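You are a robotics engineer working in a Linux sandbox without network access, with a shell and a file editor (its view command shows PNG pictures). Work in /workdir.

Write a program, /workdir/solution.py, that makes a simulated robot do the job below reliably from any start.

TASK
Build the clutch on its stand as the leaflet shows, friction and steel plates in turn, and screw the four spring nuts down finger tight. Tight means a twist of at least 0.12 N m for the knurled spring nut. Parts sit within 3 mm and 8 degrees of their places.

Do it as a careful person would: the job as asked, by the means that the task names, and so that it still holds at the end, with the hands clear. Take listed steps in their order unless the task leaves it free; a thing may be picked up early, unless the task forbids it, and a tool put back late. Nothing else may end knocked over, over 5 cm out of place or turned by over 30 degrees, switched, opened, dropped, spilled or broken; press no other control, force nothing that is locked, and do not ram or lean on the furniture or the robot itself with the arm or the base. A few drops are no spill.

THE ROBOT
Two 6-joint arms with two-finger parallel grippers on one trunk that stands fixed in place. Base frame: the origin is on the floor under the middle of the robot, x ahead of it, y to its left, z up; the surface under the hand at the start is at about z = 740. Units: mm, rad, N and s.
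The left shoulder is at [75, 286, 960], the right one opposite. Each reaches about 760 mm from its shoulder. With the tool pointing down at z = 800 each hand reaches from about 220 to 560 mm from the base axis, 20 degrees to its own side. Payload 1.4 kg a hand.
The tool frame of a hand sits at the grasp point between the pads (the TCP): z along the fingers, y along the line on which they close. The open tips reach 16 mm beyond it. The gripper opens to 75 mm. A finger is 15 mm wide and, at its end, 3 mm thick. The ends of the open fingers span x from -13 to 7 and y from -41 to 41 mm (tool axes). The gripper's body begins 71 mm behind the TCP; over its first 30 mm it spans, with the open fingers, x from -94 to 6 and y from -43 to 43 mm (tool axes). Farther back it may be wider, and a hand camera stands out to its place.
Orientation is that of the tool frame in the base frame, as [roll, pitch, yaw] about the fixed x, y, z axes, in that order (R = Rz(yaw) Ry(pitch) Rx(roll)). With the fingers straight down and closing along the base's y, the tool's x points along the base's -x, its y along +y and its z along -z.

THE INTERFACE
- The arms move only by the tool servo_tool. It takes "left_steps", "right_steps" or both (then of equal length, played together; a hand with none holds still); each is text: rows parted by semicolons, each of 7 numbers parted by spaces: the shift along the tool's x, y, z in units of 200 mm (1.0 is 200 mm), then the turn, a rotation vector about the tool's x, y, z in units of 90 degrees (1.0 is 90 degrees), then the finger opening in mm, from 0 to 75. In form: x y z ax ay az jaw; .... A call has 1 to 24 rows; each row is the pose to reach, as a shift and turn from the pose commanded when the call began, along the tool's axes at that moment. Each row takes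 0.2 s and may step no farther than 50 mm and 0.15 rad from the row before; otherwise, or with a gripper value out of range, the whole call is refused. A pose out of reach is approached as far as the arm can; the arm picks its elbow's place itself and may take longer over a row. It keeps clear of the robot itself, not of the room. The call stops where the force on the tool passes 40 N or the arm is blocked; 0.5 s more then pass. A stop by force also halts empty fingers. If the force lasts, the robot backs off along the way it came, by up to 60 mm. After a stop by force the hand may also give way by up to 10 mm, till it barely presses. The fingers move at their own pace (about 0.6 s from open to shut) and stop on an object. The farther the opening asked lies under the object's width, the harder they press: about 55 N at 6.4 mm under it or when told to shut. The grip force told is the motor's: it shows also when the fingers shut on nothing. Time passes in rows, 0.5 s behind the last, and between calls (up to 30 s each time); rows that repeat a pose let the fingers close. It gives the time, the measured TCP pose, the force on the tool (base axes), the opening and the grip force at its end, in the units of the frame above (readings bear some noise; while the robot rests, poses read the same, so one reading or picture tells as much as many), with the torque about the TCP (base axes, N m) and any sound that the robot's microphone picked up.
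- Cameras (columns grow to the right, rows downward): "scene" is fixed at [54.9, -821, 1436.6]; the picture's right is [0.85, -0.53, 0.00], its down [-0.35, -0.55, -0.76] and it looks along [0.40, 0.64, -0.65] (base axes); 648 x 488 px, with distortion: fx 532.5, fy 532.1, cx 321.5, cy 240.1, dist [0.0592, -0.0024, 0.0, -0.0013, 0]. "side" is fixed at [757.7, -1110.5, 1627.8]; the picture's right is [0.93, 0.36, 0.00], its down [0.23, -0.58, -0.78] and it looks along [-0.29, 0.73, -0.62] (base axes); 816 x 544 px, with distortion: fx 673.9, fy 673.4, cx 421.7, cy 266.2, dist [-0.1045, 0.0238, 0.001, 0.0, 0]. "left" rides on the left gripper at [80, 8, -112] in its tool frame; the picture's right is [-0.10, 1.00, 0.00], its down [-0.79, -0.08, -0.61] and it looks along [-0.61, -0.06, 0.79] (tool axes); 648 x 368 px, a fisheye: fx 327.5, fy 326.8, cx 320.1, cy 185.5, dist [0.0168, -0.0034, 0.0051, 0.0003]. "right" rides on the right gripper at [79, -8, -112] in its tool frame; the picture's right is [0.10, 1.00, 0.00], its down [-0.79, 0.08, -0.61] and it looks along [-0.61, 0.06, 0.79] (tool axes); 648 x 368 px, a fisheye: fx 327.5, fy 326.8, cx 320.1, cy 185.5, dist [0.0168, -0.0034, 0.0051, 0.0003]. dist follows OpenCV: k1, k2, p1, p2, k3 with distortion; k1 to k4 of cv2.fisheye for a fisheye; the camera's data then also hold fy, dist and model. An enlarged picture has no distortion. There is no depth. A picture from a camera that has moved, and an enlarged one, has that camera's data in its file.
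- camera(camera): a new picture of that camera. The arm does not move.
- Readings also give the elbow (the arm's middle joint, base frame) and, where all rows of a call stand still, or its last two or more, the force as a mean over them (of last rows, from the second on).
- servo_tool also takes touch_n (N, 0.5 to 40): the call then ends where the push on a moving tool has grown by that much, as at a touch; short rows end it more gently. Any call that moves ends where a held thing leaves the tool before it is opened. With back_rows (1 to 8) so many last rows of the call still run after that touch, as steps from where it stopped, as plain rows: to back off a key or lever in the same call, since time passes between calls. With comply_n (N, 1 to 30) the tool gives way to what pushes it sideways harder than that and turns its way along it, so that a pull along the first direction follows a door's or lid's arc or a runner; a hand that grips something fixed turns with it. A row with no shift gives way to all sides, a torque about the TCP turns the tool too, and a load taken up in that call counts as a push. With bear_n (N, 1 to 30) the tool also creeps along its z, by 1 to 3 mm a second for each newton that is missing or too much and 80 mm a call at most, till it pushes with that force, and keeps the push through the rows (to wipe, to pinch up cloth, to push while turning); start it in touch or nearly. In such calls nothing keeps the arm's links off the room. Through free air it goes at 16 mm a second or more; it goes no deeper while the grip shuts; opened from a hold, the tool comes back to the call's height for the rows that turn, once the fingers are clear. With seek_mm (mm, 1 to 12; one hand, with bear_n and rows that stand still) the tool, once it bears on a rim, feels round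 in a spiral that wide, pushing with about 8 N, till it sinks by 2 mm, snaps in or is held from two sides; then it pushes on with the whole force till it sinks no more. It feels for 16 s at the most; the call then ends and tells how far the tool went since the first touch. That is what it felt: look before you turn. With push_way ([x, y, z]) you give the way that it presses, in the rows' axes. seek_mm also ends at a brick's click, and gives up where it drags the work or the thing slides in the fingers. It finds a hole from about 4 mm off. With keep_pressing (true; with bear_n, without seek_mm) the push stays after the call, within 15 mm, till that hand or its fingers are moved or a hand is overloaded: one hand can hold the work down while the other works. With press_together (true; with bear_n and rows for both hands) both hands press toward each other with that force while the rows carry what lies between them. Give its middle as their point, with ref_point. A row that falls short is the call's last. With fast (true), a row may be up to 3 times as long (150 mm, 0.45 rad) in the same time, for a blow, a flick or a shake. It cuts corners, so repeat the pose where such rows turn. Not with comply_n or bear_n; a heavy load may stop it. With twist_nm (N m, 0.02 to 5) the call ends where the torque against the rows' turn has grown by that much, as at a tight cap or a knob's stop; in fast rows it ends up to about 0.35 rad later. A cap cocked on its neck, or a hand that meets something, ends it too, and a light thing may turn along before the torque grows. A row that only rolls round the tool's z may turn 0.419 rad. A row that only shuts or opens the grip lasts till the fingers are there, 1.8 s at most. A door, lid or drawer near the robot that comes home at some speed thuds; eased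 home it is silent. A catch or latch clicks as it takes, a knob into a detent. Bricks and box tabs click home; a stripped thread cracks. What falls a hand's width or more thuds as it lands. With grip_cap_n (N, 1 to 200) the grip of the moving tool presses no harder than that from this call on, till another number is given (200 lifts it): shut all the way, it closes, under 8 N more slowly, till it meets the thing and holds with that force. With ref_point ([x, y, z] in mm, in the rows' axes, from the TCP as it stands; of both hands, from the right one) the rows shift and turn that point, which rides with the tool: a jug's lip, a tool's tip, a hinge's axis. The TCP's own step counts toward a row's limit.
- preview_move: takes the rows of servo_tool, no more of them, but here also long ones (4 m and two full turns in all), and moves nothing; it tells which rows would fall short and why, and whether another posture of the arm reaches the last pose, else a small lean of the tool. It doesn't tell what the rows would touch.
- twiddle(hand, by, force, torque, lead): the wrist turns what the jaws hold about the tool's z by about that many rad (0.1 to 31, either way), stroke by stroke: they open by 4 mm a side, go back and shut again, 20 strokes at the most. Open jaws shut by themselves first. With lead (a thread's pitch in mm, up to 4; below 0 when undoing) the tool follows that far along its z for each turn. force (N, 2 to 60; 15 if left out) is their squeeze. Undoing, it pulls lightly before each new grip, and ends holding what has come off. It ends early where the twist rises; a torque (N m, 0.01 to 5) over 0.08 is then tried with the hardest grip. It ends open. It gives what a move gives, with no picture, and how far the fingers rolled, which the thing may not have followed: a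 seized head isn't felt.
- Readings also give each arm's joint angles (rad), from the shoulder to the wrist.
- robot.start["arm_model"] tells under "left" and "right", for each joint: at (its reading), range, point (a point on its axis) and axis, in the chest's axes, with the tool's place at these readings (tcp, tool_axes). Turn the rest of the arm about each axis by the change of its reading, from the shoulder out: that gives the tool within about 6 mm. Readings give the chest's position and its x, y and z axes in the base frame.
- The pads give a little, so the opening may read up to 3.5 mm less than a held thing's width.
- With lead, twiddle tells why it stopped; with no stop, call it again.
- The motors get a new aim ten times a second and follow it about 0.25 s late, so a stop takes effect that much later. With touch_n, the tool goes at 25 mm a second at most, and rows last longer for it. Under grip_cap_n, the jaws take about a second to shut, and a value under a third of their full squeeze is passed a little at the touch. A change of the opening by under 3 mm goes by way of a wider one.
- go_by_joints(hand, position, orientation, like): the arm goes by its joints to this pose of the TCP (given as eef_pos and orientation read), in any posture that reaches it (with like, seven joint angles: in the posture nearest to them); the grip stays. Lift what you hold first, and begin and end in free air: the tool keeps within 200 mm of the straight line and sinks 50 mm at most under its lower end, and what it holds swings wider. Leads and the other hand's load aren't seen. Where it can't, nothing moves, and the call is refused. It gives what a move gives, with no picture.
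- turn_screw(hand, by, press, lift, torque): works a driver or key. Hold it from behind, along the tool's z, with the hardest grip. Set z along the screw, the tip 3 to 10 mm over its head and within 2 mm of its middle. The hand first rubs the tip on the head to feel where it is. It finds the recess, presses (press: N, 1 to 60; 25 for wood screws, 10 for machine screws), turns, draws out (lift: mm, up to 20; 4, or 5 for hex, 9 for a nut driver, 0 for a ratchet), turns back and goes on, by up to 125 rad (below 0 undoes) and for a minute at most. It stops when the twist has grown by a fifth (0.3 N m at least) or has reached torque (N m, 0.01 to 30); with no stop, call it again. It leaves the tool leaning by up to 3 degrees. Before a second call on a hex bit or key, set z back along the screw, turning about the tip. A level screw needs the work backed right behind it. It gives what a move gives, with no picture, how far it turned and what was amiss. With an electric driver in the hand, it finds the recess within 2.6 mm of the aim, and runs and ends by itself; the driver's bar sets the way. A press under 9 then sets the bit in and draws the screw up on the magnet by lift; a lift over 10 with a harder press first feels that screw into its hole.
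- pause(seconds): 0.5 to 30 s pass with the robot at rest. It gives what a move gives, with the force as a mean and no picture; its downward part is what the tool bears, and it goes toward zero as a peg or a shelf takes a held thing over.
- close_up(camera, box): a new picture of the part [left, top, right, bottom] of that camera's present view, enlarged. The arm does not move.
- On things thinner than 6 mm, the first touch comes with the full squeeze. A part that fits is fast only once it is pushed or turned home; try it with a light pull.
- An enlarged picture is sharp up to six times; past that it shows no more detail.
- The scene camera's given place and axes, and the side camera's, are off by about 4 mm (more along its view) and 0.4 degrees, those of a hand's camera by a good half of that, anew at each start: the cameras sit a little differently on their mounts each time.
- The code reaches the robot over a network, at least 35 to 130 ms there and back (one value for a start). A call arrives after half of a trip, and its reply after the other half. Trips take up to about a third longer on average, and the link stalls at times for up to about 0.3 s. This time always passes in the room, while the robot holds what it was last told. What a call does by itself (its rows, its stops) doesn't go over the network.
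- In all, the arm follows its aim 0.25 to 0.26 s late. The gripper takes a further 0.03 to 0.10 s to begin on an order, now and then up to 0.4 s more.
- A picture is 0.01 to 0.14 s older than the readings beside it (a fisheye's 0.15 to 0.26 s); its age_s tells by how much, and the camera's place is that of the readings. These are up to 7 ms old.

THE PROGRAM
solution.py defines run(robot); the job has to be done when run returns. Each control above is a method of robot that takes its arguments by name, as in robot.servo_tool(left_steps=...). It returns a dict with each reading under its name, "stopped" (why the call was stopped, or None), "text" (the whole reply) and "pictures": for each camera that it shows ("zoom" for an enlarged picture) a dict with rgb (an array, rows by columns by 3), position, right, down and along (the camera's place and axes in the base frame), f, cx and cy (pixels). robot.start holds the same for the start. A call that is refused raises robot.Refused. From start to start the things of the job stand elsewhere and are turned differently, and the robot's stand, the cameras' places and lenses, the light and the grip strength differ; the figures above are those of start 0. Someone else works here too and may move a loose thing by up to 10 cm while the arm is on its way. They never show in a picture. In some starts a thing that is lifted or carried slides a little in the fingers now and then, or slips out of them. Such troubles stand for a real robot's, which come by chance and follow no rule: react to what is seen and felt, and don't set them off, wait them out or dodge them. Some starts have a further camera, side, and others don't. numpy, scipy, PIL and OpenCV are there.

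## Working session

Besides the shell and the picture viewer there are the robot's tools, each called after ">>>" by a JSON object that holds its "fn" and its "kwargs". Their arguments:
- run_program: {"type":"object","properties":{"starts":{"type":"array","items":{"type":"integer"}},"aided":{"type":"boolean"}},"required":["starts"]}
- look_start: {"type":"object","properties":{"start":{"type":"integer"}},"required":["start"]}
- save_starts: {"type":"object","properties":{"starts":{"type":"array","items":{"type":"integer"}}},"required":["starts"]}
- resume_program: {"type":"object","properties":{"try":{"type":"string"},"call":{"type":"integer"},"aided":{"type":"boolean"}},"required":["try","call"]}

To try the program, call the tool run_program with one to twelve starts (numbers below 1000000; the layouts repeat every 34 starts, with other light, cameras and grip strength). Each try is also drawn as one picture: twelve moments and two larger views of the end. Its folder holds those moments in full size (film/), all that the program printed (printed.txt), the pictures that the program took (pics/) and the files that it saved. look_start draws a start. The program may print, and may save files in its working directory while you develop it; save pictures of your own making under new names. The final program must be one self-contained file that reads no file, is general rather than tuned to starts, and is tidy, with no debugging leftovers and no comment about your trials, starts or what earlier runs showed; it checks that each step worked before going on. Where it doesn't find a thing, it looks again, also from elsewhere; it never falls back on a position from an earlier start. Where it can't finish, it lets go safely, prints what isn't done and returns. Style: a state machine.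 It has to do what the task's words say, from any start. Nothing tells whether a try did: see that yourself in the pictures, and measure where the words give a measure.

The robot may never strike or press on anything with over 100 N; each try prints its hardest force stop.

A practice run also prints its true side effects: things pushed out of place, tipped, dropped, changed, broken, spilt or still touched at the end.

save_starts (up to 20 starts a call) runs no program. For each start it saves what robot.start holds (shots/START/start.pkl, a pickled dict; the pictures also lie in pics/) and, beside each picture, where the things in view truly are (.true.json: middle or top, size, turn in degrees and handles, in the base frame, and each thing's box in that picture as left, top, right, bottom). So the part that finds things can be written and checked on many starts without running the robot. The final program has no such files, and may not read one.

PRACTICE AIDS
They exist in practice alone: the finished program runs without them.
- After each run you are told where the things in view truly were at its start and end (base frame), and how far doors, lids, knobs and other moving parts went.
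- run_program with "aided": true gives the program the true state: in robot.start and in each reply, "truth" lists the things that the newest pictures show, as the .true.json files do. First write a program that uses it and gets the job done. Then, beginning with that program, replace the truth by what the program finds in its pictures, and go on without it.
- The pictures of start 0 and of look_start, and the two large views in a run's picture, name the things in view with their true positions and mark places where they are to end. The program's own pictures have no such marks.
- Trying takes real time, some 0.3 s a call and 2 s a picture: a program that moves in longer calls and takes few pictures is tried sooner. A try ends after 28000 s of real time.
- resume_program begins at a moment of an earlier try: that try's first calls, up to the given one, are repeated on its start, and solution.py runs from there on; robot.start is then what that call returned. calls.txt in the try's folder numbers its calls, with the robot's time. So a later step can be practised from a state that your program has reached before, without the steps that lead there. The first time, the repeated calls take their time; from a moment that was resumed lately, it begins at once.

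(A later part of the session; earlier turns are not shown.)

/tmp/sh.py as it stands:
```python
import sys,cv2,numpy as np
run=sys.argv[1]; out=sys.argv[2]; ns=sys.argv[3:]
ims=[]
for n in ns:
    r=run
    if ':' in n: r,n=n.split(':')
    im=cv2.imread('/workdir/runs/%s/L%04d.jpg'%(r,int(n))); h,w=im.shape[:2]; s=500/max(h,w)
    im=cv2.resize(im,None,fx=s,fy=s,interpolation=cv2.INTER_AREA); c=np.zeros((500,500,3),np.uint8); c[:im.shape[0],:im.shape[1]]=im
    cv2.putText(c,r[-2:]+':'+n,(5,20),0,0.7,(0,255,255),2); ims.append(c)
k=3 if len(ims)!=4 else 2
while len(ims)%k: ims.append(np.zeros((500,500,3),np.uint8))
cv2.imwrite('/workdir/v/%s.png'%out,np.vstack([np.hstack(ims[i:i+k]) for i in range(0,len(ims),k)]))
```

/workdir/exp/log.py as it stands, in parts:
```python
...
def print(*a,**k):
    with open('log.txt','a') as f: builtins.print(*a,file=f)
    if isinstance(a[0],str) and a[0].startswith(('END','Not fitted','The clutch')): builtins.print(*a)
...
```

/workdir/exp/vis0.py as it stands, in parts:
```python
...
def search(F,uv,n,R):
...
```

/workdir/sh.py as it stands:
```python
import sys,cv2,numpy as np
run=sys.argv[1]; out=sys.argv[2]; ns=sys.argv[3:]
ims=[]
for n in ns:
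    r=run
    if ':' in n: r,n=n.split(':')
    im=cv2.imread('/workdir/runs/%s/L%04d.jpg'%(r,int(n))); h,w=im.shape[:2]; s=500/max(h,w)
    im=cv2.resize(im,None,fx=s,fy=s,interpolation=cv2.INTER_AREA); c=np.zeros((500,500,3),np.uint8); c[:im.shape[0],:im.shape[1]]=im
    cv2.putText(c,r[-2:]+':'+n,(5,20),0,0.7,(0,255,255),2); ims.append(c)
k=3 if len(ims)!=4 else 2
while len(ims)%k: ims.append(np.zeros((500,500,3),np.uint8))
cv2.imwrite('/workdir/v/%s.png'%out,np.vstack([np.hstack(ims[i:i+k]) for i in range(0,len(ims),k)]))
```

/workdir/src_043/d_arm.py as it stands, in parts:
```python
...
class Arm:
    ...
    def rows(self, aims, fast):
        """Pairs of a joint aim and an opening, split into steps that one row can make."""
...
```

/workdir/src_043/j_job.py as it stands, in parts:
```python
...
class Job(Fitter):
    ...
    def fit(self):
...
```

```bash
cd /workdir && python3 sh.py 043_start42 a 989 992 172 190 043_start39:152 043_start67:202; ./lg 043_start39 139 210 150 | grep -v "line_up<\|mate\|sink\|lower" | head -22;  ./lg 043_start67 189 273 150 | grep -v "line_up<\|mate\|sink\|lower" | head -22; sed -n '/^BEARING/,/^SPRING/p' src/b_shapes.py
```

```text
 L139 hold [0.2 0. -0.1 0.1 -0.4 -0. ] tilt 0.3 open 30.2 sq 48 TRUE [-188. 114. 35.1] y-88 t0
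[139] t212 w444 #2 FIT
 L142 hold [0.1 -0. -0. -0.1 -0.1 -0. ] tilt 0.2 open 30.2 sq 48 TRUE [1. -2. 54.1] y-60 t1
 L143 see_site<fit m=0.42 n=1296 [-1. 0.7 1.9 -0.3 -0.2 0. ] held [-0.6 -0. 55.1] TRUE [1. -2. 54.1] y-60 t1
 lined up [0. 0. 39.] [1.3 -1.3 3.5 -0.4 -0.2 -0. ]
 L152 enter<fit m=0.38 n=1205 [-0.1 -0.1 -0.4 0. 0.1 -0. ] held [0.9 -1.2 41.4] TRUE [2. -3. 41.1] y-60 t1
 lined up [0.9 -0.9 39. ] [-0. 0.1 2.4 0.1 -0.1 -0. ]
 L161 enter<fit m=0.38 n=1234 [0.5 0.2 -0.3 0. 0. 0. ] held [0.5 -1.1 40.9] TRUE [2. -3. 40.1] y-60 t0
 lined up [-0.9 0.9 39. ] [0.2 -0.7 2.5 -0.2 -0.2 0.1]
 L170 enter<fit m=0.37 n=1213 [-0.5 -0.5 -0.3 -0. 0.1 -0. ] held [-0.7 0.7 38.9] TRUE [0. -1. 38.1] y-59 t0
 lined up [0.9 0.9 39. ] [0.6 -0.1 3.8 -0.4 -0.1 -0. ]
 L179 enter<fit m=0.38 n=1227 [0.4 0.1 0.5 0. -0.1 0. ] held [0.8 1.2 39.8] TRUE [2. -1. 39.1] y-59 t0
 lined up [-0.9 -0.9 39. ] [1.7 -0.5 4.3 -0.4 -0.5 0.2]
 L188 enter<fit m=0.38 n=1219 [0.4 -0.2 -0.2 0. 0. -0. ] held [-0.2 -1.1 40.4] TRUE [1. -3. 39.1] y-59 t0
 lined up [1.6 -1.7 39. ] [0.3 -1.7 4.1 -0.3 -0.3 -0.2]
 L197 enter<fit m=0.38 n=1193 [0.2 0.2 -0.3 0. -0.1 0. ] held [3.4 -5.5 43.1] TRUE [5. -8. 42.1] y-60 t1
 lined up [-1.6 1.8 39. ] [-0.5 -0.7 3.5 -0.1 -0.1 0.1]
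 L207 enter<fit m=0.38 n=1208 [-0.4 -0.2 -0.4 -0. 0. 0. ] held [-0.6 -0.7 40. ] TRUE [1. -3. 39.1] y-60 t0
Fit: the thrust washer does not go in
[208] t298 w607 #2 RECOVER
[210] t301 w611 #2 STAGE
 let go at [-73.9 119.6 -10.4] tilt 14 [-1.6 0.5 1.4]
 L189 hold [0.3 -0.1 0.9 -0.3 -1.5 -0. ] tilt 1.6 open 30.2 sq 50 TRUE [-187. 112. 37.1] y-89 t2
[189] t346 w555 #2 FIT
 L192 hold [0.2 -0.1 -0. -0. -0.1 -0. ] tilt 0.3 open 30.2 sq 50 TRUE [0. -2. 53.1] y-61 t1
 L193 see_site<fit m=0.37 n=1327 [0.9 0.6 2.1 -0.2 -0. 0.1] held [-2.3 0.4 54.1] TRUE [0. -2. 53.1] y-61 t1
 lined up [0. 0. 39.] [0.7 -1.5 4.1 -0.5 -0.4 0. ]
 L203 enter<fit m=0.35 n=1196 [0.2 0. 0.1 0. 0. -0. ] held [2.6 -3.6 43.2] TRUE [5. -6. 42.1] y-61 t1
 lined up [0.9 -1. 39. ] [1. -1.4 4.4 -0.2 -0.1 -0.1]
 L213 enter<fit m=0.35 n=1183 [0. 0.1 -0.5 -0. -0. 0. ] held [4.1 -4.9 43.2] TRUE [7. -8. 42.1] y-61 t1
 lined up [-0.9 1. 39. ] [0.1 -0.1 3.5 -0.1 -0.1 -0. ]
 L223 enter<fit m=0.36 n=1202 [0.3 -0.2 0. -0. 0. 0. ] held [-1.2 0.5 40.6] TRUE [1. -2. 40.1] y-61 t0
 lined up [1. 0.9 39. ] [0.7 -0.3 4.1 -0.4 -0.1 -0.1]
 L233 enter<fit m=0.35 n=1202 [-0. 0.4 -0.4 0.1 -0. 0. ] held [1. 0.3 42.3] TRUE [4. -3. 41.1] y-61 t0
 lined up [-1. -0.9 39. ] [-0.1 -1.3 4. -0.5 -0.3 -0.1]
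 L244 enter<fit m=0.36 n=1204 [0.5 -0.1 0.1 -0. -0.1 0. ] held [-1.2 -2. 42.2] TRUE [2. -5. 41.1] y-61 t0
 lined up [1.6 -1.8 39. ] [1.1 -0.8 4. -0.3 -0.4 0. ]
 L258 enter<fit m=0.35 n=1189 [-0. 0.1 -0.1 -0. -0. 0. ] held [4.3 -4.5 43.1] TRUE [7. -8. 42.1] y-61 t0
 lined up [-1.6 1.8 39. ] [-0.4 0.4 0.4 0.2 0.1 0.1]
 L270 enter<fit m=0.36 n=1214 [-0. 0.2 -0.2 0. 0. 0. ] held [-2.1 1.9 39. ] TRUE [1. -1. 38.1] y-61 t1
Fit: the thrust washer does not go in
[271] t449 w783 #2 RECOVER
[273] t452 w788 #2 STAGE
 let go at [-88.3 119.5 -8.5] tilt 19 [-1.2 2.3 0.7]
BEARING = Kind(
    "release bearing",
    Shape(tube(6.05, 14, 0, 8, 0.35, 0.4), circles=[(0, 0, r, z) for r in (8.25, 12) for z in (0, 8)], spacing=1),
    0, (28, 6, 3.5))
SPRING = Kind("spring", Shape([ring(5.4, 7.2, 0.8, 19.2)], spacing=0.8), 0, (14.6, 10.5, 5.5), [ring(0, 7.3, 0, 20)],[ WARN:0@0.034] global loadsave.cpp:275 findDecoder imread_('/workdir/runs/043_start67/L0202.jpg'): can't open/read file: check file path/integrity
Traceback (most recent call last):
  File "/workdir/sh.py", line 7, in <module>
    im=cv2.imread('/workdir/runs/%s/L%04d.jpg'%(r,int(n))); h,w=im.shape[:2]; s=500/max(h,w)
                                                                ^^^^^^^^
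AttributeError: 'NoneType' object has no attribute 'shape'
```

View /workdir/v/a.png

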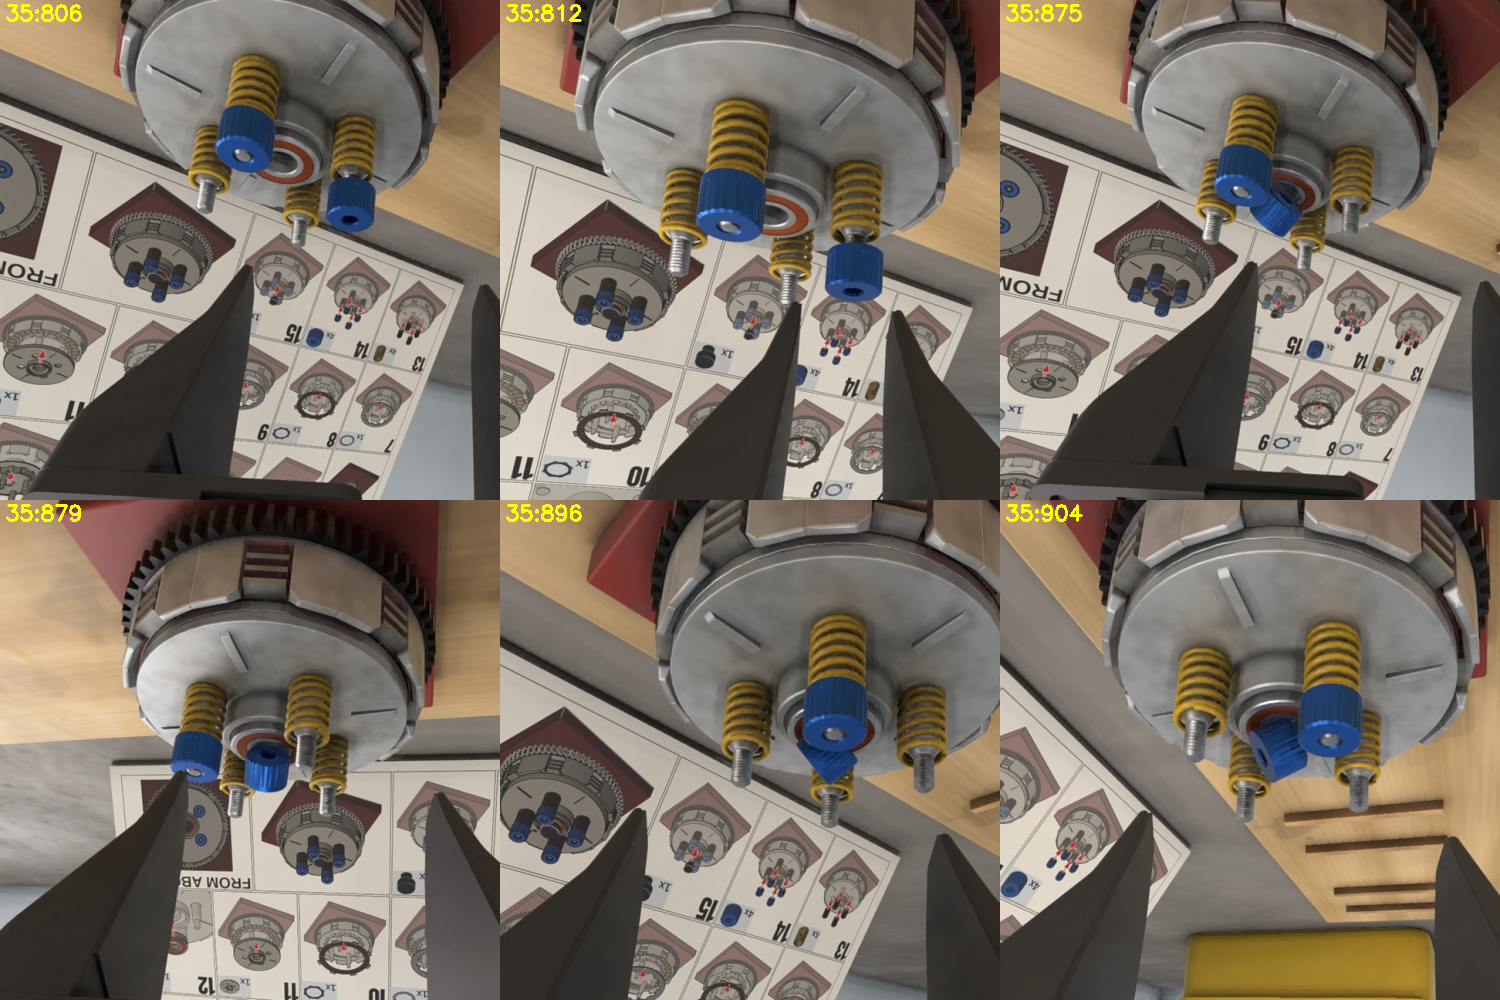

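```bash
cd /workdir && cat exp/bias.py | head -30; cat exp/stall.py | head -30; python3 - <<'P'
import glob,re
import numpy as np
for f in sorted(glob.glob('runs/04[03]_*/log.txt')):
    nb=-1;rows=[];pick=''
    for l in open(f):
        if l.startswith('['):
            nb=int(l.split()[3][1:])
            if nb==2 and 'PICK' in l: rows.append('| %s y%s t%s:'%(l.split()[5],*re.search(r'yaw (\S+) tilt (\S+)',l).groups()))
        m=re.search(r'enter<fit.*held \[(.*?)\] TRUE \[(.*?)\] y(\S+)',l)
        if m and nb==2 and 'line_up' not in l:
            a,b=[np.array(x.split(),float) for x in m.groups()[:2]]; rows.append('z%.0f'%a[2]); last=(a-b).round(1),m.group(3)
    print(f[5:16],' '.join(rows),last)
P
```

```text
import re,glob,sys,numpy as np
np.set_printoptions(precision=1,suppress=True)
num=lambda s:np.array([float(x) for x in s.split()])
names=['bush','basket','washer','hub']+['pl']*5+['pp','bearing']+['spring']*4+['nut']*4+['pin']
D={}
for run in sorted(glob.glob('/workdir/runs/039*')+glob.glob('/workdir/runs/040*')):
    L=open(run+'/log.txt').read().split('\n'); k=0
    for l in L:
        m=re.match(r'\[(\d+)\].*#(\d+) (\w+)',l)
        if m: k=int(m.group(2))
        m=re.search(r'(line_up|enter)<.*held \[(.*?)\] TRUE \[(.*?)\]',l)
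        if m and k<20: D.setdefault(names[k],{}).setdefault(run[-10:],[]).append(num(m.group(2))-num(m.group(3)))
for n,d in D.items():
    a=np.array([np.median(v,0) for v in d.values()]); print(n,len(a),'median',np.median(a,0),'spread',np.std(a-np.median(a,0),0))
    if n in('spring','pin'): print(' '.join(map(str,a)))
import re,glob,sys,numpy as np
num=lambda s:np.array([float(x) for x in s.split()])
names=['bush','basket','washer','hub']+['pl']*5+['pp','bearing']+['spring']*4+['nut']*4+['pin']
want=sys.argv[1]
for run in sorted(glob.glob('/workdir/runs/0[34]*')):
    if run.split('/')[-1]<sys.argv[2]: continue
    try: L=open(run+'/log.txt').read().split('\n')
    except: continue
    k=None; out=[]; goal=None; left=None; first=None
    for l in L:
        m=re.match(r'\[(\d+)\].*#(\d+) (\w+)',l)
        if m:
            k=int(m.group(2)); 
            if m.group(3)=='FIT' and k<20 and names[k]==want: out.append('|'); first=None
        if k is None or k>=20 or names[k]!=want: continue
        m=re.search(r'lined up \[(.*?)\]',l)
        if m:
            goal=num(m.group(1)); left=None
            if first is None: first=goal
        m=re.search(r'lower left \[(.*?)\]',l)
        if m: left=num(m.group(1))[2]
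        m=re.search(r'enter<fit.*held \[(.*?)\]',l)
        if m and first is not None:
            p=num(m.group(1)); out.append('(%.1f,%.1f,%.1f%s)'%(p[0]-first[0],p[1]-first[1],p[2],'*' if left and left>1.5 else ''))
    print(run.split('/')[-1][1:].replace('_start',':'),''.join(out)[:420])
040_start34 | left y-45 t45: z34 (array([ 0.3, -1.1,  0. ]), '-87')
040_start35 | left y-30 t45: z33 (array([ 2.1, -1.4, -0.3]), '-91')
040_start36 | right y60 t15: z36 (array([ 1.3,  0. , -0.5]), '-130')
040_start39 | left y-60 t45: z35 (array([1.2, 0.1, 0.1]), '-78')
040_start42 | left y-75 t45: z34 (array([ 0.5, -0.8,  0.1]), '-57')
040_start44 | right y45 t30: | right y30 t30: | right y30 t30: | right y60 t30: | right y30 t30: | right y30 t30: | right y60 t30: | right y-0 t30: | right y90 t30: | right y-30 t30: (array([ 0.5, -0.8,  0.1]), '-57')
040_start49 | right y30 t15: z33 (array([ 0.3, -0.2,  0.1]), '-117')
040_start55 | left y-60 t45: z34 (array([ 0.5, -0.5, -0.2]), '-73')
040_start63 | left y-45 t45: z31 (array([ 6.7, -6.5,  0. ]), '-77')
040_start67  (array([ 6.7, -6.5,  0. ]), '-77')
043_start34 | left y-75 t38: z42 z42 z33 (array([-1.3,  1.1,  0.9]), '-62')
043_start35 | right y75 t38: z39 z42 z39 z41 z34 (array([-2.5, -0.9,  1.4]), '-139')
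043_start36 | right y75 t15: z34 (array([-1.5, -1.2,  1.6]), '-134')
043_start39 | left y-75 t45: z41 z41 z39 z40 z40 z43 z40 | left y-75 t45: z40 z43 z40 z40 z40 z42 z31 (array([-1.6,  2.3,  0.9]), '-33')
043_start41 | right y15 t30: z39 z41 z34 (array([-2.7, -0.4,  1.3]), '-87')
043_start42 | left y-75 t45: z39 z41 z39 z40 z40 z43 z39 | left y-75 t45: z42 z41 z30 (array([-1.7,  1.3,  0.1]), '-29')
043_start43 | right y15 t15: z40 z41 z40 z40 z41 z42 z35 (array([-3.1, -1. ,  2. ]), '-91')
043_start44 | right y15 t30: z39 z41 z35 (array([-1.4, -0.1,  0.5]), '-93')
043_start49 | right y15 t15: z36 z40 z33 (array([-1.3, -0.3,  1.1]), '-93')
043_start54 | right y15 t30: z40 z41 z32 (array([-1.9, -0.2,  1. ]), '-103')
043_start63 | right y75 t30: z35 (array([-1. , -0. ,  1.3]), '-134')
043_start67 | left y-75 t45: z43 z43 z41 z42 z42 z43 z39 | left y-75 t45: z41 z43 z39 z40 z40 z42 z31 (array([-2.2,  2.8,  0.5]), '-44')
```

```bash
cd /workdir && python3 sh.py 043_start42 a 989 992 162 172 043_start39:152 043_start67:192
```

```text
(no output)
```

View /workdir/v/a.png

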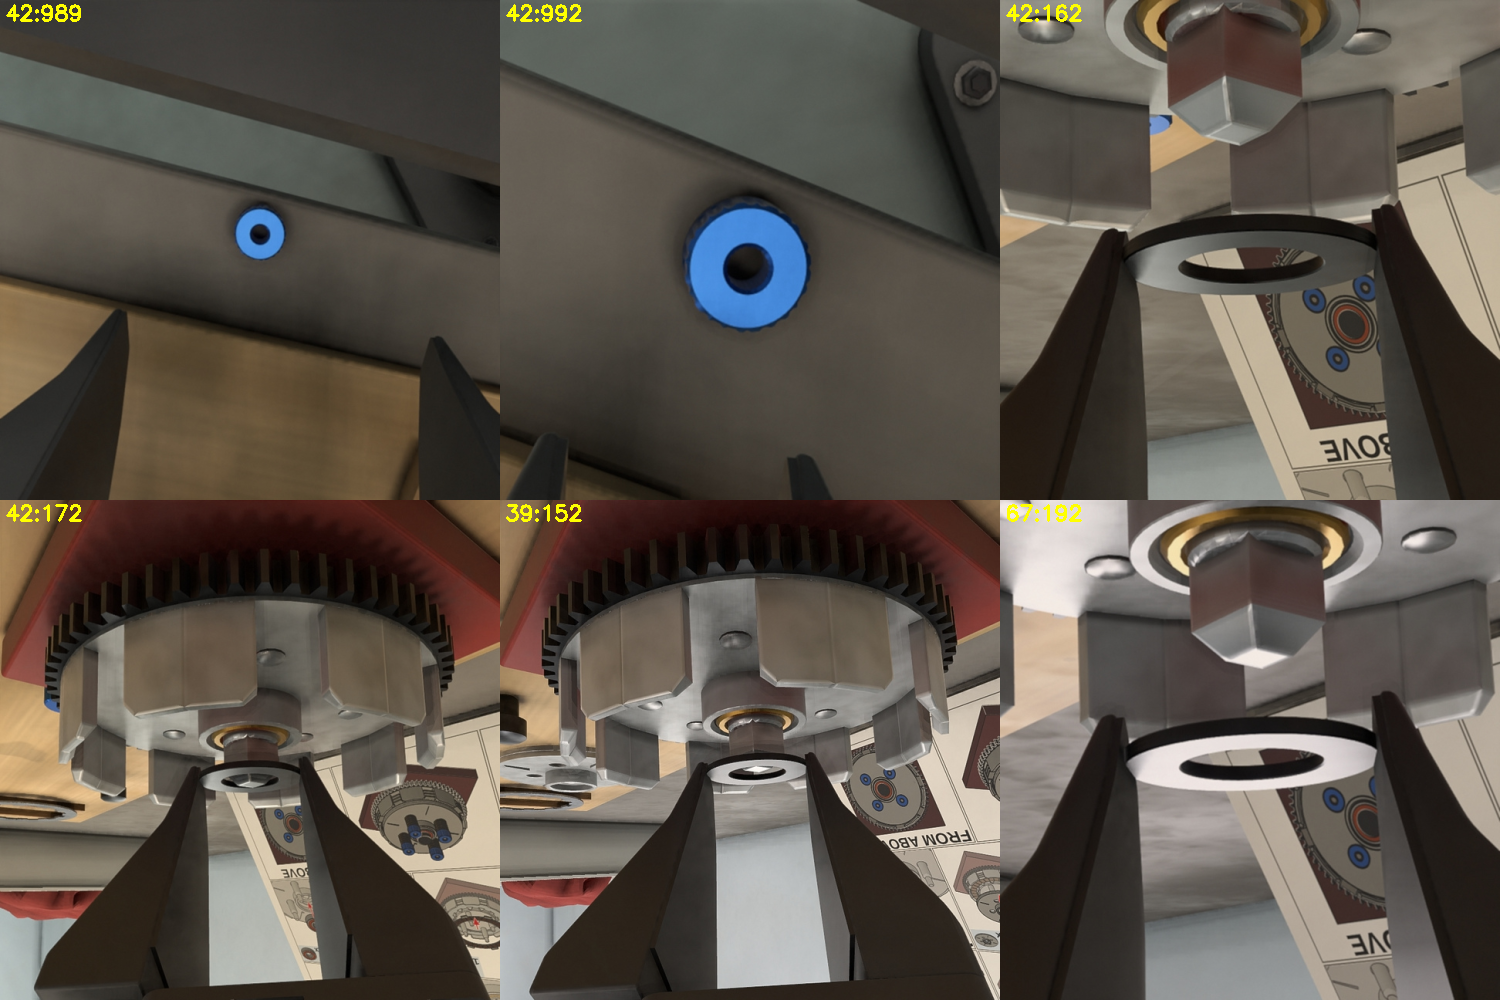

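```bash
cd /workdir && diff src_040/b_shapes.py src/b_shapes.py | grep -A1 "WASHER\|PIN\|SPRING\|NUT" | cut -c1-170; sed -i "s#glob.glob('/workdir/runs/039\*')+glob.glob('/workdir/runs/040\*')#glob.glob('/workdir/runs/'+sys.argv[1]+'*')#; /^    if n in('spring'/d" exp/bias.py; python3 exp/bias.py 040; python3 exp/bias.py 043; for k in spring nut pin bearing bush hub basket pp; do echo $k; python3 exp/stall.py $k 043 | grep -v "^44" | sed 's/([^()]*,\([0-9.*]*\))/ \1/g' | tr '\n' ';'; echo; done
```

```text
< PIN_STEM = 11.2
---
> PIN_STEM = 11.1
208c207
--
< WASHER = Kind("thrust washer", Shape([ring(9, 16, 0, 1.9)], spacing=1), 0, (32, 1, 4))
---
> WASHER = Kind("thrust washer", Shape([ring(8.95, 15.6, 0, 1.85)], spacing=1), 0, (31.5, 1, 4))
228,233c227,231
< SPRING = Kind("spring", Shape([ring(5.45, 7.3, 0.7, 19.3)], spacing=0.8), 0, (14.6, 10.5, 5.5), [ring(0, 7.3, 0, 20)],
<               Coil(6.5, 0.9, (0, 0.3, 5.3, 5.6), (0.9, 0.9, 19.1, 19.1)), range(0, 360, 30))
< NUT = Kind("spring nut", Shape([ring(2.6, 8, 0, 11.2), ring(3.2, 7.4, 1, 11.8)], circles=[(0, 0, 3.3, 0)], spacing=0.8),
<            0, (16, 7.5, 5))
< PIN = Kind("lifter pin", Shape([ring(0, 5.65, 1, PIN_STEM), ring(0, 9, PIN_STEM, 19.2), ring(0, 4.75, 0, 5)],
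<                               spacing=0.8), 0, (18, 16, 4))
--
> SPRING = Kind("spring", Shape([ring(5.4, 7.2, 0.8, 19.2)], spacing=0.8), 0, (14.6, 10.5, 5.5), [ring(0, 7.3, 0, 20)],
>               Coil(6.37, 0.87, (0, 0.3, 5.3, 5.65), (1.05, 1.05, 19, 19)), range(0, 360, 30))
> NUT = Kind("spring nut", Shape([ring(2.9, 7.92, 0, 10.3), ring(2.9, 7.32, 1, 10.9)], spacing=0.8), 0, (16, 7, 4.5))
> PIN = Kind("lifter pin", Shape([ring(0, 5.4, 1, PIN_STEM), ring(0, 9, PIN_STEM, 19.05)], spacing=0.8), 0, (18, 16, 4),
>            [ring(0, 5.8, 0, PIN_STEM), ring(0, 9, PIN_STEM, 19.3)])
234a233
bush 9 median [ 0.3 -0.   0.8] spread [0.4 0.2 0.3]
basket 9 median [-0.2  0.2  0.6] spread [0.5 0.4 0.4]
washer 9 median [ 1.2 -0.6 -0.1] spread [3.7 2.  2.7]
hub 8 median [ 0.3  0.  -0.2] spread [2.  1.8 0.3]
pl 8 median [ 0.2 -0.1  0.3] spread [2.3 1.7 0.2]
pp 6 median [ 0.2 -0.4  0.4] spread [2.5 2.2 0.3]
bearing 6 median [ 1.1 -0.2 -0.2] spread [2.6 2.3 0.2]
spring 6 median [ 2.5  0.5 -1.3] spread [2.3 2.5 0.5]
bush 12 median [ 0.  -0.2  0.6] spread [0.4 0.4 0.3]
basket 12 median [-0.7 -0.   0.5] spread [0.3 0.3 0.2]
washer 12 median [-1.4 -0.2  1. ] spread [0.6 1.1 0.3]
hub 12 median [-0.1  0.3 -0.3] spread [0.4 0.4 0.2]
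pl 12 median [-0.3  0.2  0.2] spread [0.4 0.5 0.1]
pp 12 median [-0.5  0.2  0.3] spread [0.5 0.5 0.3]
bearing 12 median [ 0.6  1.2 -0.1] spread [0.5 0.8 0.3]
spring 12 median [ 0.3  0.7 -0.1] spread [0.5 0.4 0.2]
pin 10 median [-0.4  0.2 -0.6] spread [0.4 0.4 0.3]
spring
43:34 | 47.8| 42.3| 50.0| 43.4;43:35 | 42.9| 55.6*| 49.7| 44.7;43:36 | 41.9| 42.5| 50.7| 49.9;43:39 | 44.4| 41.9| 44.4| 48.3;43:41 | 43.8| 49.9| 42.7| 46.8;43:42 | 46.1| 43.6| 47.8| 44.3;43:43 | 49.8| 41.9| 41.8| 43.9;43:44 | 45.5| 46.9| 46.4| 44.5;43:49 | 43.9| 45.3| 43.6| 47.9;43:54 | 45.5| 43.6| 50.9| 48.2;43:63 | 49.2| 42.5| 44.2| 49.9;43:67 | 45.0| 43.2| 45.3| 44.4;
nut
43:34 | 69.3*| 67.1| 68.2| 67.9;43:35 | 68.0| 72.0* 73.4* 68.6;43:36 | 67.3| 71.4* 72.8* 68.1| 70.6* 71.6* 71.6* 69.5* 72.2* 72.4* 68.2*| 72.0* 73.3* 68.3;43:39 | 68.2| 69.4*| 68.0| 68.0;43:41 | 67.7| 71.9* 73.1* 68.1| 69.5* 71.7* 67.8| 68.4;43:42 | 67.3| 68.6*| 73.4* 69.0*;43:43 | 70.2* 67.7| 67.9| 73.2* 73.3* 68.9*| 67.7;43:44 | 67.7| 69.5* 71.6* 67.9| 68.1| 68.3;43:49 | 68.0| 69.6* 72.8* 68.2| 68.0| 68.0;43:54 | 68.1| 68.1| 68.4| 67.9;43:63 | 71.7* 72.9* 67.9| 68.0|| 67.9| 72.3* 72.6* 68.3*;43:67 | 67.6| 67.8| 67.4| 68.0;
pin
43:34 | 44.4;43:35 ;43:36 | 45.5;43:39 | 44.4;43:41 | 44.0;43:42 ;43:43 | 45.3;43:44 | 46.5;43:49 | 44.2;43:54 | 48.3;43:63 | 46.1;43:67 | 46.5;
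bearing
43:34 | 51.4;43:35 | 51.5;43:36 | 51.7;43:39 | 51.5;43:41 | 52.6;43:42 | 50.3;43:43 | 52.7;43:44 | 50.9*;43:49 | 53.3;43:54 | 51.8;43:63 | 51.7;43:67 | 53.3;
bush
43:34 | 13.3;43:35 | 10.5;43:36 | 35.0*;43:39 | 10.6;43:41 | 38.6* 38.8* 10.7;43:42 | 10.5;43:43 | 10.2;43:44 | 11.3;43:49 | 11.7;43:54 | 10.6;43:63 | 10.5;43:67 | 10.3;
hub
43:34 | 19.5;43:35 | 26.5*;43:36 | 20.3;43:39 | 19.6;43:41 | 19.6;43:42 | 19.5;43:43 | 19.6;43:44 | 26.2*;43:49 | 19.5;43:54 | 20.4;43:63 | 20.6;43:67 | 19.2;
basket
43:34 | 10.7;43:35 | 27.4* 28.0* 26.3* 10.5;43:36 | 10.5;43:39 | 10.4;43:41 | 10.9;43:42 | 10.9;43:43 | 10.8;43:44 | 10.7;43:49 | 10.2;43:54 | 10.7;43:63 | 10.7;43:67 | 10.3;
pp
43:34 | 52.7;43:35 | 57.7*;43:36 | 52.4;43:39 | 52.6;43:41 | 53.0;43:42 | 53.2;43:43 | 52.2;43:44 | 51.6;43:49 | 53.1;43:54 | 53.8;43:63 | 52.1;43:67 | 52.5;
```

```bash
cd /workdir && wc -l src/*.py && cat src/i_hand.py
```

```text
   150 src/a_geometry.py
   239 src/b_shapes.py
   188 src/c_vision.py
   237 src/d_arm.py
   227 src/e_room.py
   360 src/f_finding.py
   314 src/g_plan.py
   157 src/h_rig.py
   252 src/i_hand.py
   342 src/j_job.py
  2466 total


# ---------------------------------------------------------------------------
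# Handiwork: taking a part, setting it down, bringing it into its place, and turning a nut.
# ---------------------------------------------------------------------------

class Fitter(Rig):
    LIGHT_GRIP = NUT.width - 2.5  # the pads slip on a nut that has come home
    CLEAR_OF_NUT = NUT.width + 9
    TWIST = 0.2                   # N m, well over what counts as tight

    def __init__(self, robot):
        super().__init__(robot)
        self.width = 0  # of the held part, between the pads

    def home_on_part(self, part, first):
        """Learns where the arm is from a part, unless that is hidden. Tells whether it rests as it was thought to."""
        arm, kind, span = self.arm, part.kind, 15 if first else 5
        view = arm.look(part.middle, kind.radius + span + 4)
        view.neighbours = self.room.fixture
        if kind.large or kind is WASHER:
            doubt = part.doubt(10, 4, 1, 6) if first else part.doubt(3, 2, 1, 3)
            fit = locate(view, kind.detail, part.T, doubt, span, grain=kind.grain)
            seen = Part(kind, fit.T) if fit.match > 0.2 and fit.count >= 40 else None
        else:
            seen = recognise(view, self.room, part, span, first)
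        if seen is None:
            if view.shows(part.skin + 2 * EZ).mean() > 0.5:
                raise Trouble("the %s is not where it was" % kind.name)
            return True
        agreement = seen.T[:3, 2] @ part.T[:3, 2]
        if (abs(agreement) if kind in ALIKE else agreement) < np.cos(14 * DEG):
            part.T = seen.T
            return False
        swing = spin(wrap(part.heading - seen.heading, 180) * (15 < tilt_of(part.T) < 165))
        correction = part.T @ inv(seen.T) if kind.large else pose(part.middle) @ swing @ pose(-seen.middle)
        arm.frame = correction @ arm.frame
        return True

    def take(self, part, grasp):
        """Closes in on the part by eye and grips it. Leaves it if it turns out to rest otherwise."""
        arm, tool = self.arm, part.T @ grasp.local
        vantage = self.over(tool, 75 if part.kind.large else 45, grasp.opening, point=part.middle)
        self.go(vantage, grasp.opening)
        arm.settle(vantage, tries=1)
        if not self.home_on_part(part, True):
            return
        tips = carry(tool, hand_points(0))[:, 2].min()
        hover = raised(tool, np.clip(part.skin[:, 2].max() + 4 - tips, 7, 14))
        for _ in range(3):
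            arm.settle(hover, (1.5, 2), tries=2)
            if not self.home_on_part(part, False):
                return
            if norm((arm.tool - hover)[:2, 3]) < 2.5:
                break
        arm.settle(arm.poised(tool, 4), (1.5, 1.5), tries=2)
        if arm.sink(tool[2, 3]) > (6.5 if part.kind.large else 4):
            raise Trouble("the fingers do not get down beside the %s" % part.kind.name)
        arm.grip(max(0, grasp.width - 10))
        if not grasp.width - 4.5 < arm.opening < grasp.width + 4:
            arm.grip(grasp.opening)
            raise Trouble("the fingers missed the %s" % part.kind.name)
        if not (part.upright or part.kind.large):
            part.T = turned(part.T, wrap(hand_yaw(tool) - part.heading, 90), part.middle)
        self.room.loose.remove(part)
        self.held, self.hold, self.width, part.fallen = part, inv(arm.tool) @ part.T, grasp.width, False

    def lift(self):
        arm = self.arm
        lifted = self.over(arm.tool, 45, needed=-5)
        arm.rush(arm.line(lifted, 2))
        arm.glide(lifted)
        arm.sag = (arm.angles_for([lifted])[0] - arm.links) * self.held.kind.large
        self.see_hold()

    def holding(self):
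        return self.held is not None and self.arm.opening > self.width - 5 and self.arm.squeeze > 8

    def see_hold(self):
        """Measures how the part sits between the fingers."""
        arm, kind = self.arm, self.held.kind
        if not self.holding():
            raise Trouble("the %s has slipped out" % kind.name)
        self.held.T = arm.tool @ self.hold
        view, lean = arm.look(self.held.middle, kind.radius + 14), 1.5 if self.held.upright else 4
        fit = locate(view, kind.detail, self.held.T, self.held.doubt(3, 3, lean, 4), 4, kind.turns, kind.grain)
        if fit.match < 0.3:
            swings = [arm.tool @ pose(R=rot(EY * a * DEG)) @ self.hold for a in range(-24, 25, 8)]
            slid = best_of(locate(view, kind.detail, T, self.held.doubt(8, 3, 5, 5), 12, kind.turns[::2], kind.grain)
                           for T in swings)
            fit = slid if slid.match > 1.25 * fit.match else fit
        if fit.match < 0.15:
            raise Trouble("the %s is not to be seen in the hand" % kind.name)
        self.held.T = steadied(view, kind, fit.T, self.held.T)
        self.hold = inv(arm.tool) @ self.held.T

    def has_slid(self, view):
        """Whether the picture shows the held part elsewhere than it was."""
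        if not self.holding():
            return True
        body, T = self.held.kind.detail, self.arm.tool @ self.hold
        view.blockers = []
        stays = refine(view, body, T, T, [0.3] * 6, (2, 2))
        moves = locate(view, body, T, self.held.doubt(3, 1, 2, 2), 5, tries=2)
        return moves.match > 1.3 * stays.match and norm(np.subtract(*view.project([T[:3, 3], moves.T[:3, 3]]))) > 4

    def let_go(self, gap):
        self.arm.grip(self.width + 2 * gap)
        self.held, self.arm.sag = None, np.zeros(6)

    def withdraw(self):
        """Raises the hand straight out from among the parts."""
        arm = self.arm
        lowest = carry(arm.tool, self.points())[:, 2].min()
        clear = self.room.top + 8 if norm(arm.tool[:2, 3]) < 110 else Room.CRUISE
        if lowest < clear:
            arm.glide(self.over(arm.tool, clear - lowest, needed=-20))

    def set_down(self, spot):
        """Lowers the held part onto the board at the tool pose spot, and leaves it there."""
        arm, part = self.arm, self.held
        above = self.over(spot, 30)
        self.go(above)
        arm.settle(above, tries=1)
        arm.settle(arm.poised(spot, 8), (3, 2), tries=2)
        arm.dip(6)
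        while arm.tool[2, 3] > spot[2, 3] - 10 and arm.dip(3, False) > 1.2:
            pass
        arm.ease()
        part.T = arm.tool @ self.hold
        self.let_go(WIDE_GAP)
        if part.lean < 45:
            part.T = pose((*part.middle[:2], BOARD_TOP)) @ spin(yaw_of(part.T))
        self.room.loose.append(part)
        self.withdraw()

    def see_clutch(self, doubt=(1.5, 1.5, 1, 0.3, 0.3, 0.1), radius=70):
        """A picture of the clutch, by which the arm learns where it is."""
        view = self.arm.look(EZ * min(self.room.top - 15, 45), radius)
        if self.held:
            view.blockers.append((self.held.kind.shape, self.arm.tool @ self.hold))
        body = self.room.assembly + [(part.kind.shape, part.T) for part in self.room.astray]
        if self.home(view, body, 25 * EZ, doubt, 2 * doubt[0]):
            return view
        if self.home(view, body, 25 * EZ, [20, 20, 5, 1, 1, 3], 40, least=0.25):
            self.follow_stand()
        elif not self.home(view, body, 25 * EZ, doubt, 2 * doubt[0], least=0.13):
            raise Trouble("the clutch is not to be seen")
        return view

    def see_site(self, mate=None):
        """A first picture of the clutch on arriving, which also tells how the parts that have play now sit."""
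        view = self.see_clutch((5, 5, 4, 1, 1, 0.1), 85)
        self.see_play(view, [BASKET, FRICTION_PLATE], 1.2, range(-21, 22, 3))
        self.see_play(view, [HUB, STEEL_PLATE, PRESSURE_PLATE, BEARING, SPRING, NUT], 0.5, range(-6, 7, 3))
        if mate is BEARING:
            self.see_play(view, [BEARING], 1.8, [0])
        return view

    def see_play(self, view, kinds, play, turns):
        """Finds how the built parts of some kinds have turned as one, and shifted within their play."""
        group = [part for part in self.room.built if part.kind in kinds]
        if not group:
            return
        others = [part for part in self.room.built + self.room.astray if part not in group]
        view.neighbours = alone(STAND) + [(part.kind.shape, part.T) for part in others]
        T = group[0].T
        shapes = [(part.kind.shape, inv(T) @ part.T) for part in group]
        starts = [fit.T for fit in scan(view, shapes, [T @ spin(turn) for turn in turns], 1, 0.8)[:2]] + [T]
        fit = best_of(refine(view, shapes, start, pose(T[2, 3] * EZ, start[:3, :3]), [0.5, 0.5, 0.1, 0.05, 0.05, 3],
                             (6, 4, 2.5, 2)) for start in starts)
        view.neighbours = []
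        if fit.match > 0.18 and fit.count > 30:
            shift = pose((*fit.T[:2, 3].clip(-play, play), T[2, 3])) @ spin(yaw_of(fit.T)) @ inv(T)
            for part in group + [part for part in self.room.astray if part.kind in kinds]:
                part.T = shift @ part.T

    def held_at(self):
        """Where the held part is now, after a look at the clutch and at the part."""
        if self.has_slid(self.see_clutch()):
            self.see_hold()
        return self.arm.tool @ self.hold

    def line_up(self, goal, within, drop):
        """Hovers so that a dip of the shoulder, by about drop, will bring the held part to the pose goal."""
        arm, aims, strayed = self.arm, [], False
        arm.settle(arm.poised(goal @ inv(self.hold), drop), (1, 1.5), tries=2)
        for attempt in range(14):
            hold, height = self.hold, self.held_at()[2, 3] - goal[2, 3]
            miss = norm((arm.tool_at(arm.nodded(arm.links, -max(height, 0) * bool(drop))) @ self.hold - goal)[:2, 3])
            if drop and height < -3 and miss < 2.5:
                return
            if miss < within * max(1, 0.5 + attempt / 8) and -3 < height < 3 + 2 * drop:
                return
            aims = aims[-2:] * (hold is self.hold) + [arm.nodded(arm.angles_for([goal @ inv(self.hold)])[0], drop)]
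            target = arm.tool_at(np.mean(aims, axis=0))
            if strayed and miss > 2.5:
                arm.settle(raised(target, 10), (1.2, 2), tries=4)
            strayed = miss > 2.5 and not strayed
            arm.settle(target, tries=1, gain=0.35)
        raise Trouble("the %s does not come to rest over its place" % self.held.kind.name)

    def enter(self, step, seat, release):
        """Brings the held part past the rim at its gate, down to the height release.

        Where it lands on the rim, it is tried a little to each side.
        """
        arm, past = self.arm, max(step.gate - 3.5, release + 2.5)
        for aside in ((0, 0), (1.3, 0), (-1.3, 0), (0, 1.3), (0, -1.3), (2.4, 0), (-2.4, 0)):
            gate = pose(carry(spin(hand_yaw(arm.tool)), (*aside, step.gate - step.seat))) @ seat
            self.line_up(gate, step.within, 3.5)
            down = raised(gate, release - step.gate) @ inv(self.hold)
            arm.sink(down[2, 3] + max(step.gate - 2.5 - release, 0))
            if arm.tool[2, 3] > down[2, 3] + 1.5:
                arm.lower(down)
            arm.ease()
            height = self.held_at()[2, 3]
            if height < past:
                return
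            arm.glide(raised(arm.tool, step.gate + 5 - height))
        raise Trouble("the %s does not go in" % step.kind.name)

    def straddle(self, nut, yaw, tilt):
        """Lowers the open fingers about a nut on its stud. Tells where the stud is."""
        arm = self.arm
        above = self.over(nut_pose(nut.middle, yaw, tilt), 30, self.CLEAR_OF_NUT)
        self.go(above, self.CLEAR_OF_NUT)
        arm.settle(above, tries=1)
        self.see_site()
        tool = nut_pose(nut.middle, yaw, tilt)
        arm.settle(raised(tool, 16), (1.5, 2), tries=2)
        self.see_clutch()
        if norm(arm.settle(tool, (1.2, 1.5), tries=3)) > 5:
            raise Trouble("the fingers do not get down beside the nut")
        return nut.T[:3, 3]

    def stroke(self, start, post, angle, jaw, pace, **options):
        """Swings the open hand back to start, grips the nut and turns it clockwise.

        Tells why it stopped early, if it did: the twist has grown, or the pads have slipped off the nut.
        """
        arm = self.arm
        behind = wrap(hand_yaw(start) - hand_yaw(arm.tool))
        back, forth = arm.arc(turned(start, -behind, post), post, behind, 17), arm.arc(start, post, -angle, pace)
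        rest = (back[-1] + forth[0]) / 2
        arm.move([arm.aim] + back[1:] + [rest, rest], [self.CLEAR_OF_NUT] * (len(back) + 1) + [jaw], fast=True)
        if abs(arm.opening - NUT.width) > 3.5 and jaw < NUT.width - 5:
            raise Trouble("the fingers missed the nut")
        stopped = arm.send(forth[1:] + forth[-1:], **options) or ""
        if stopped and "torque" not in stopped and "held thing" not in stopped:
            raise Trouble(stopped)
        return stopped
```

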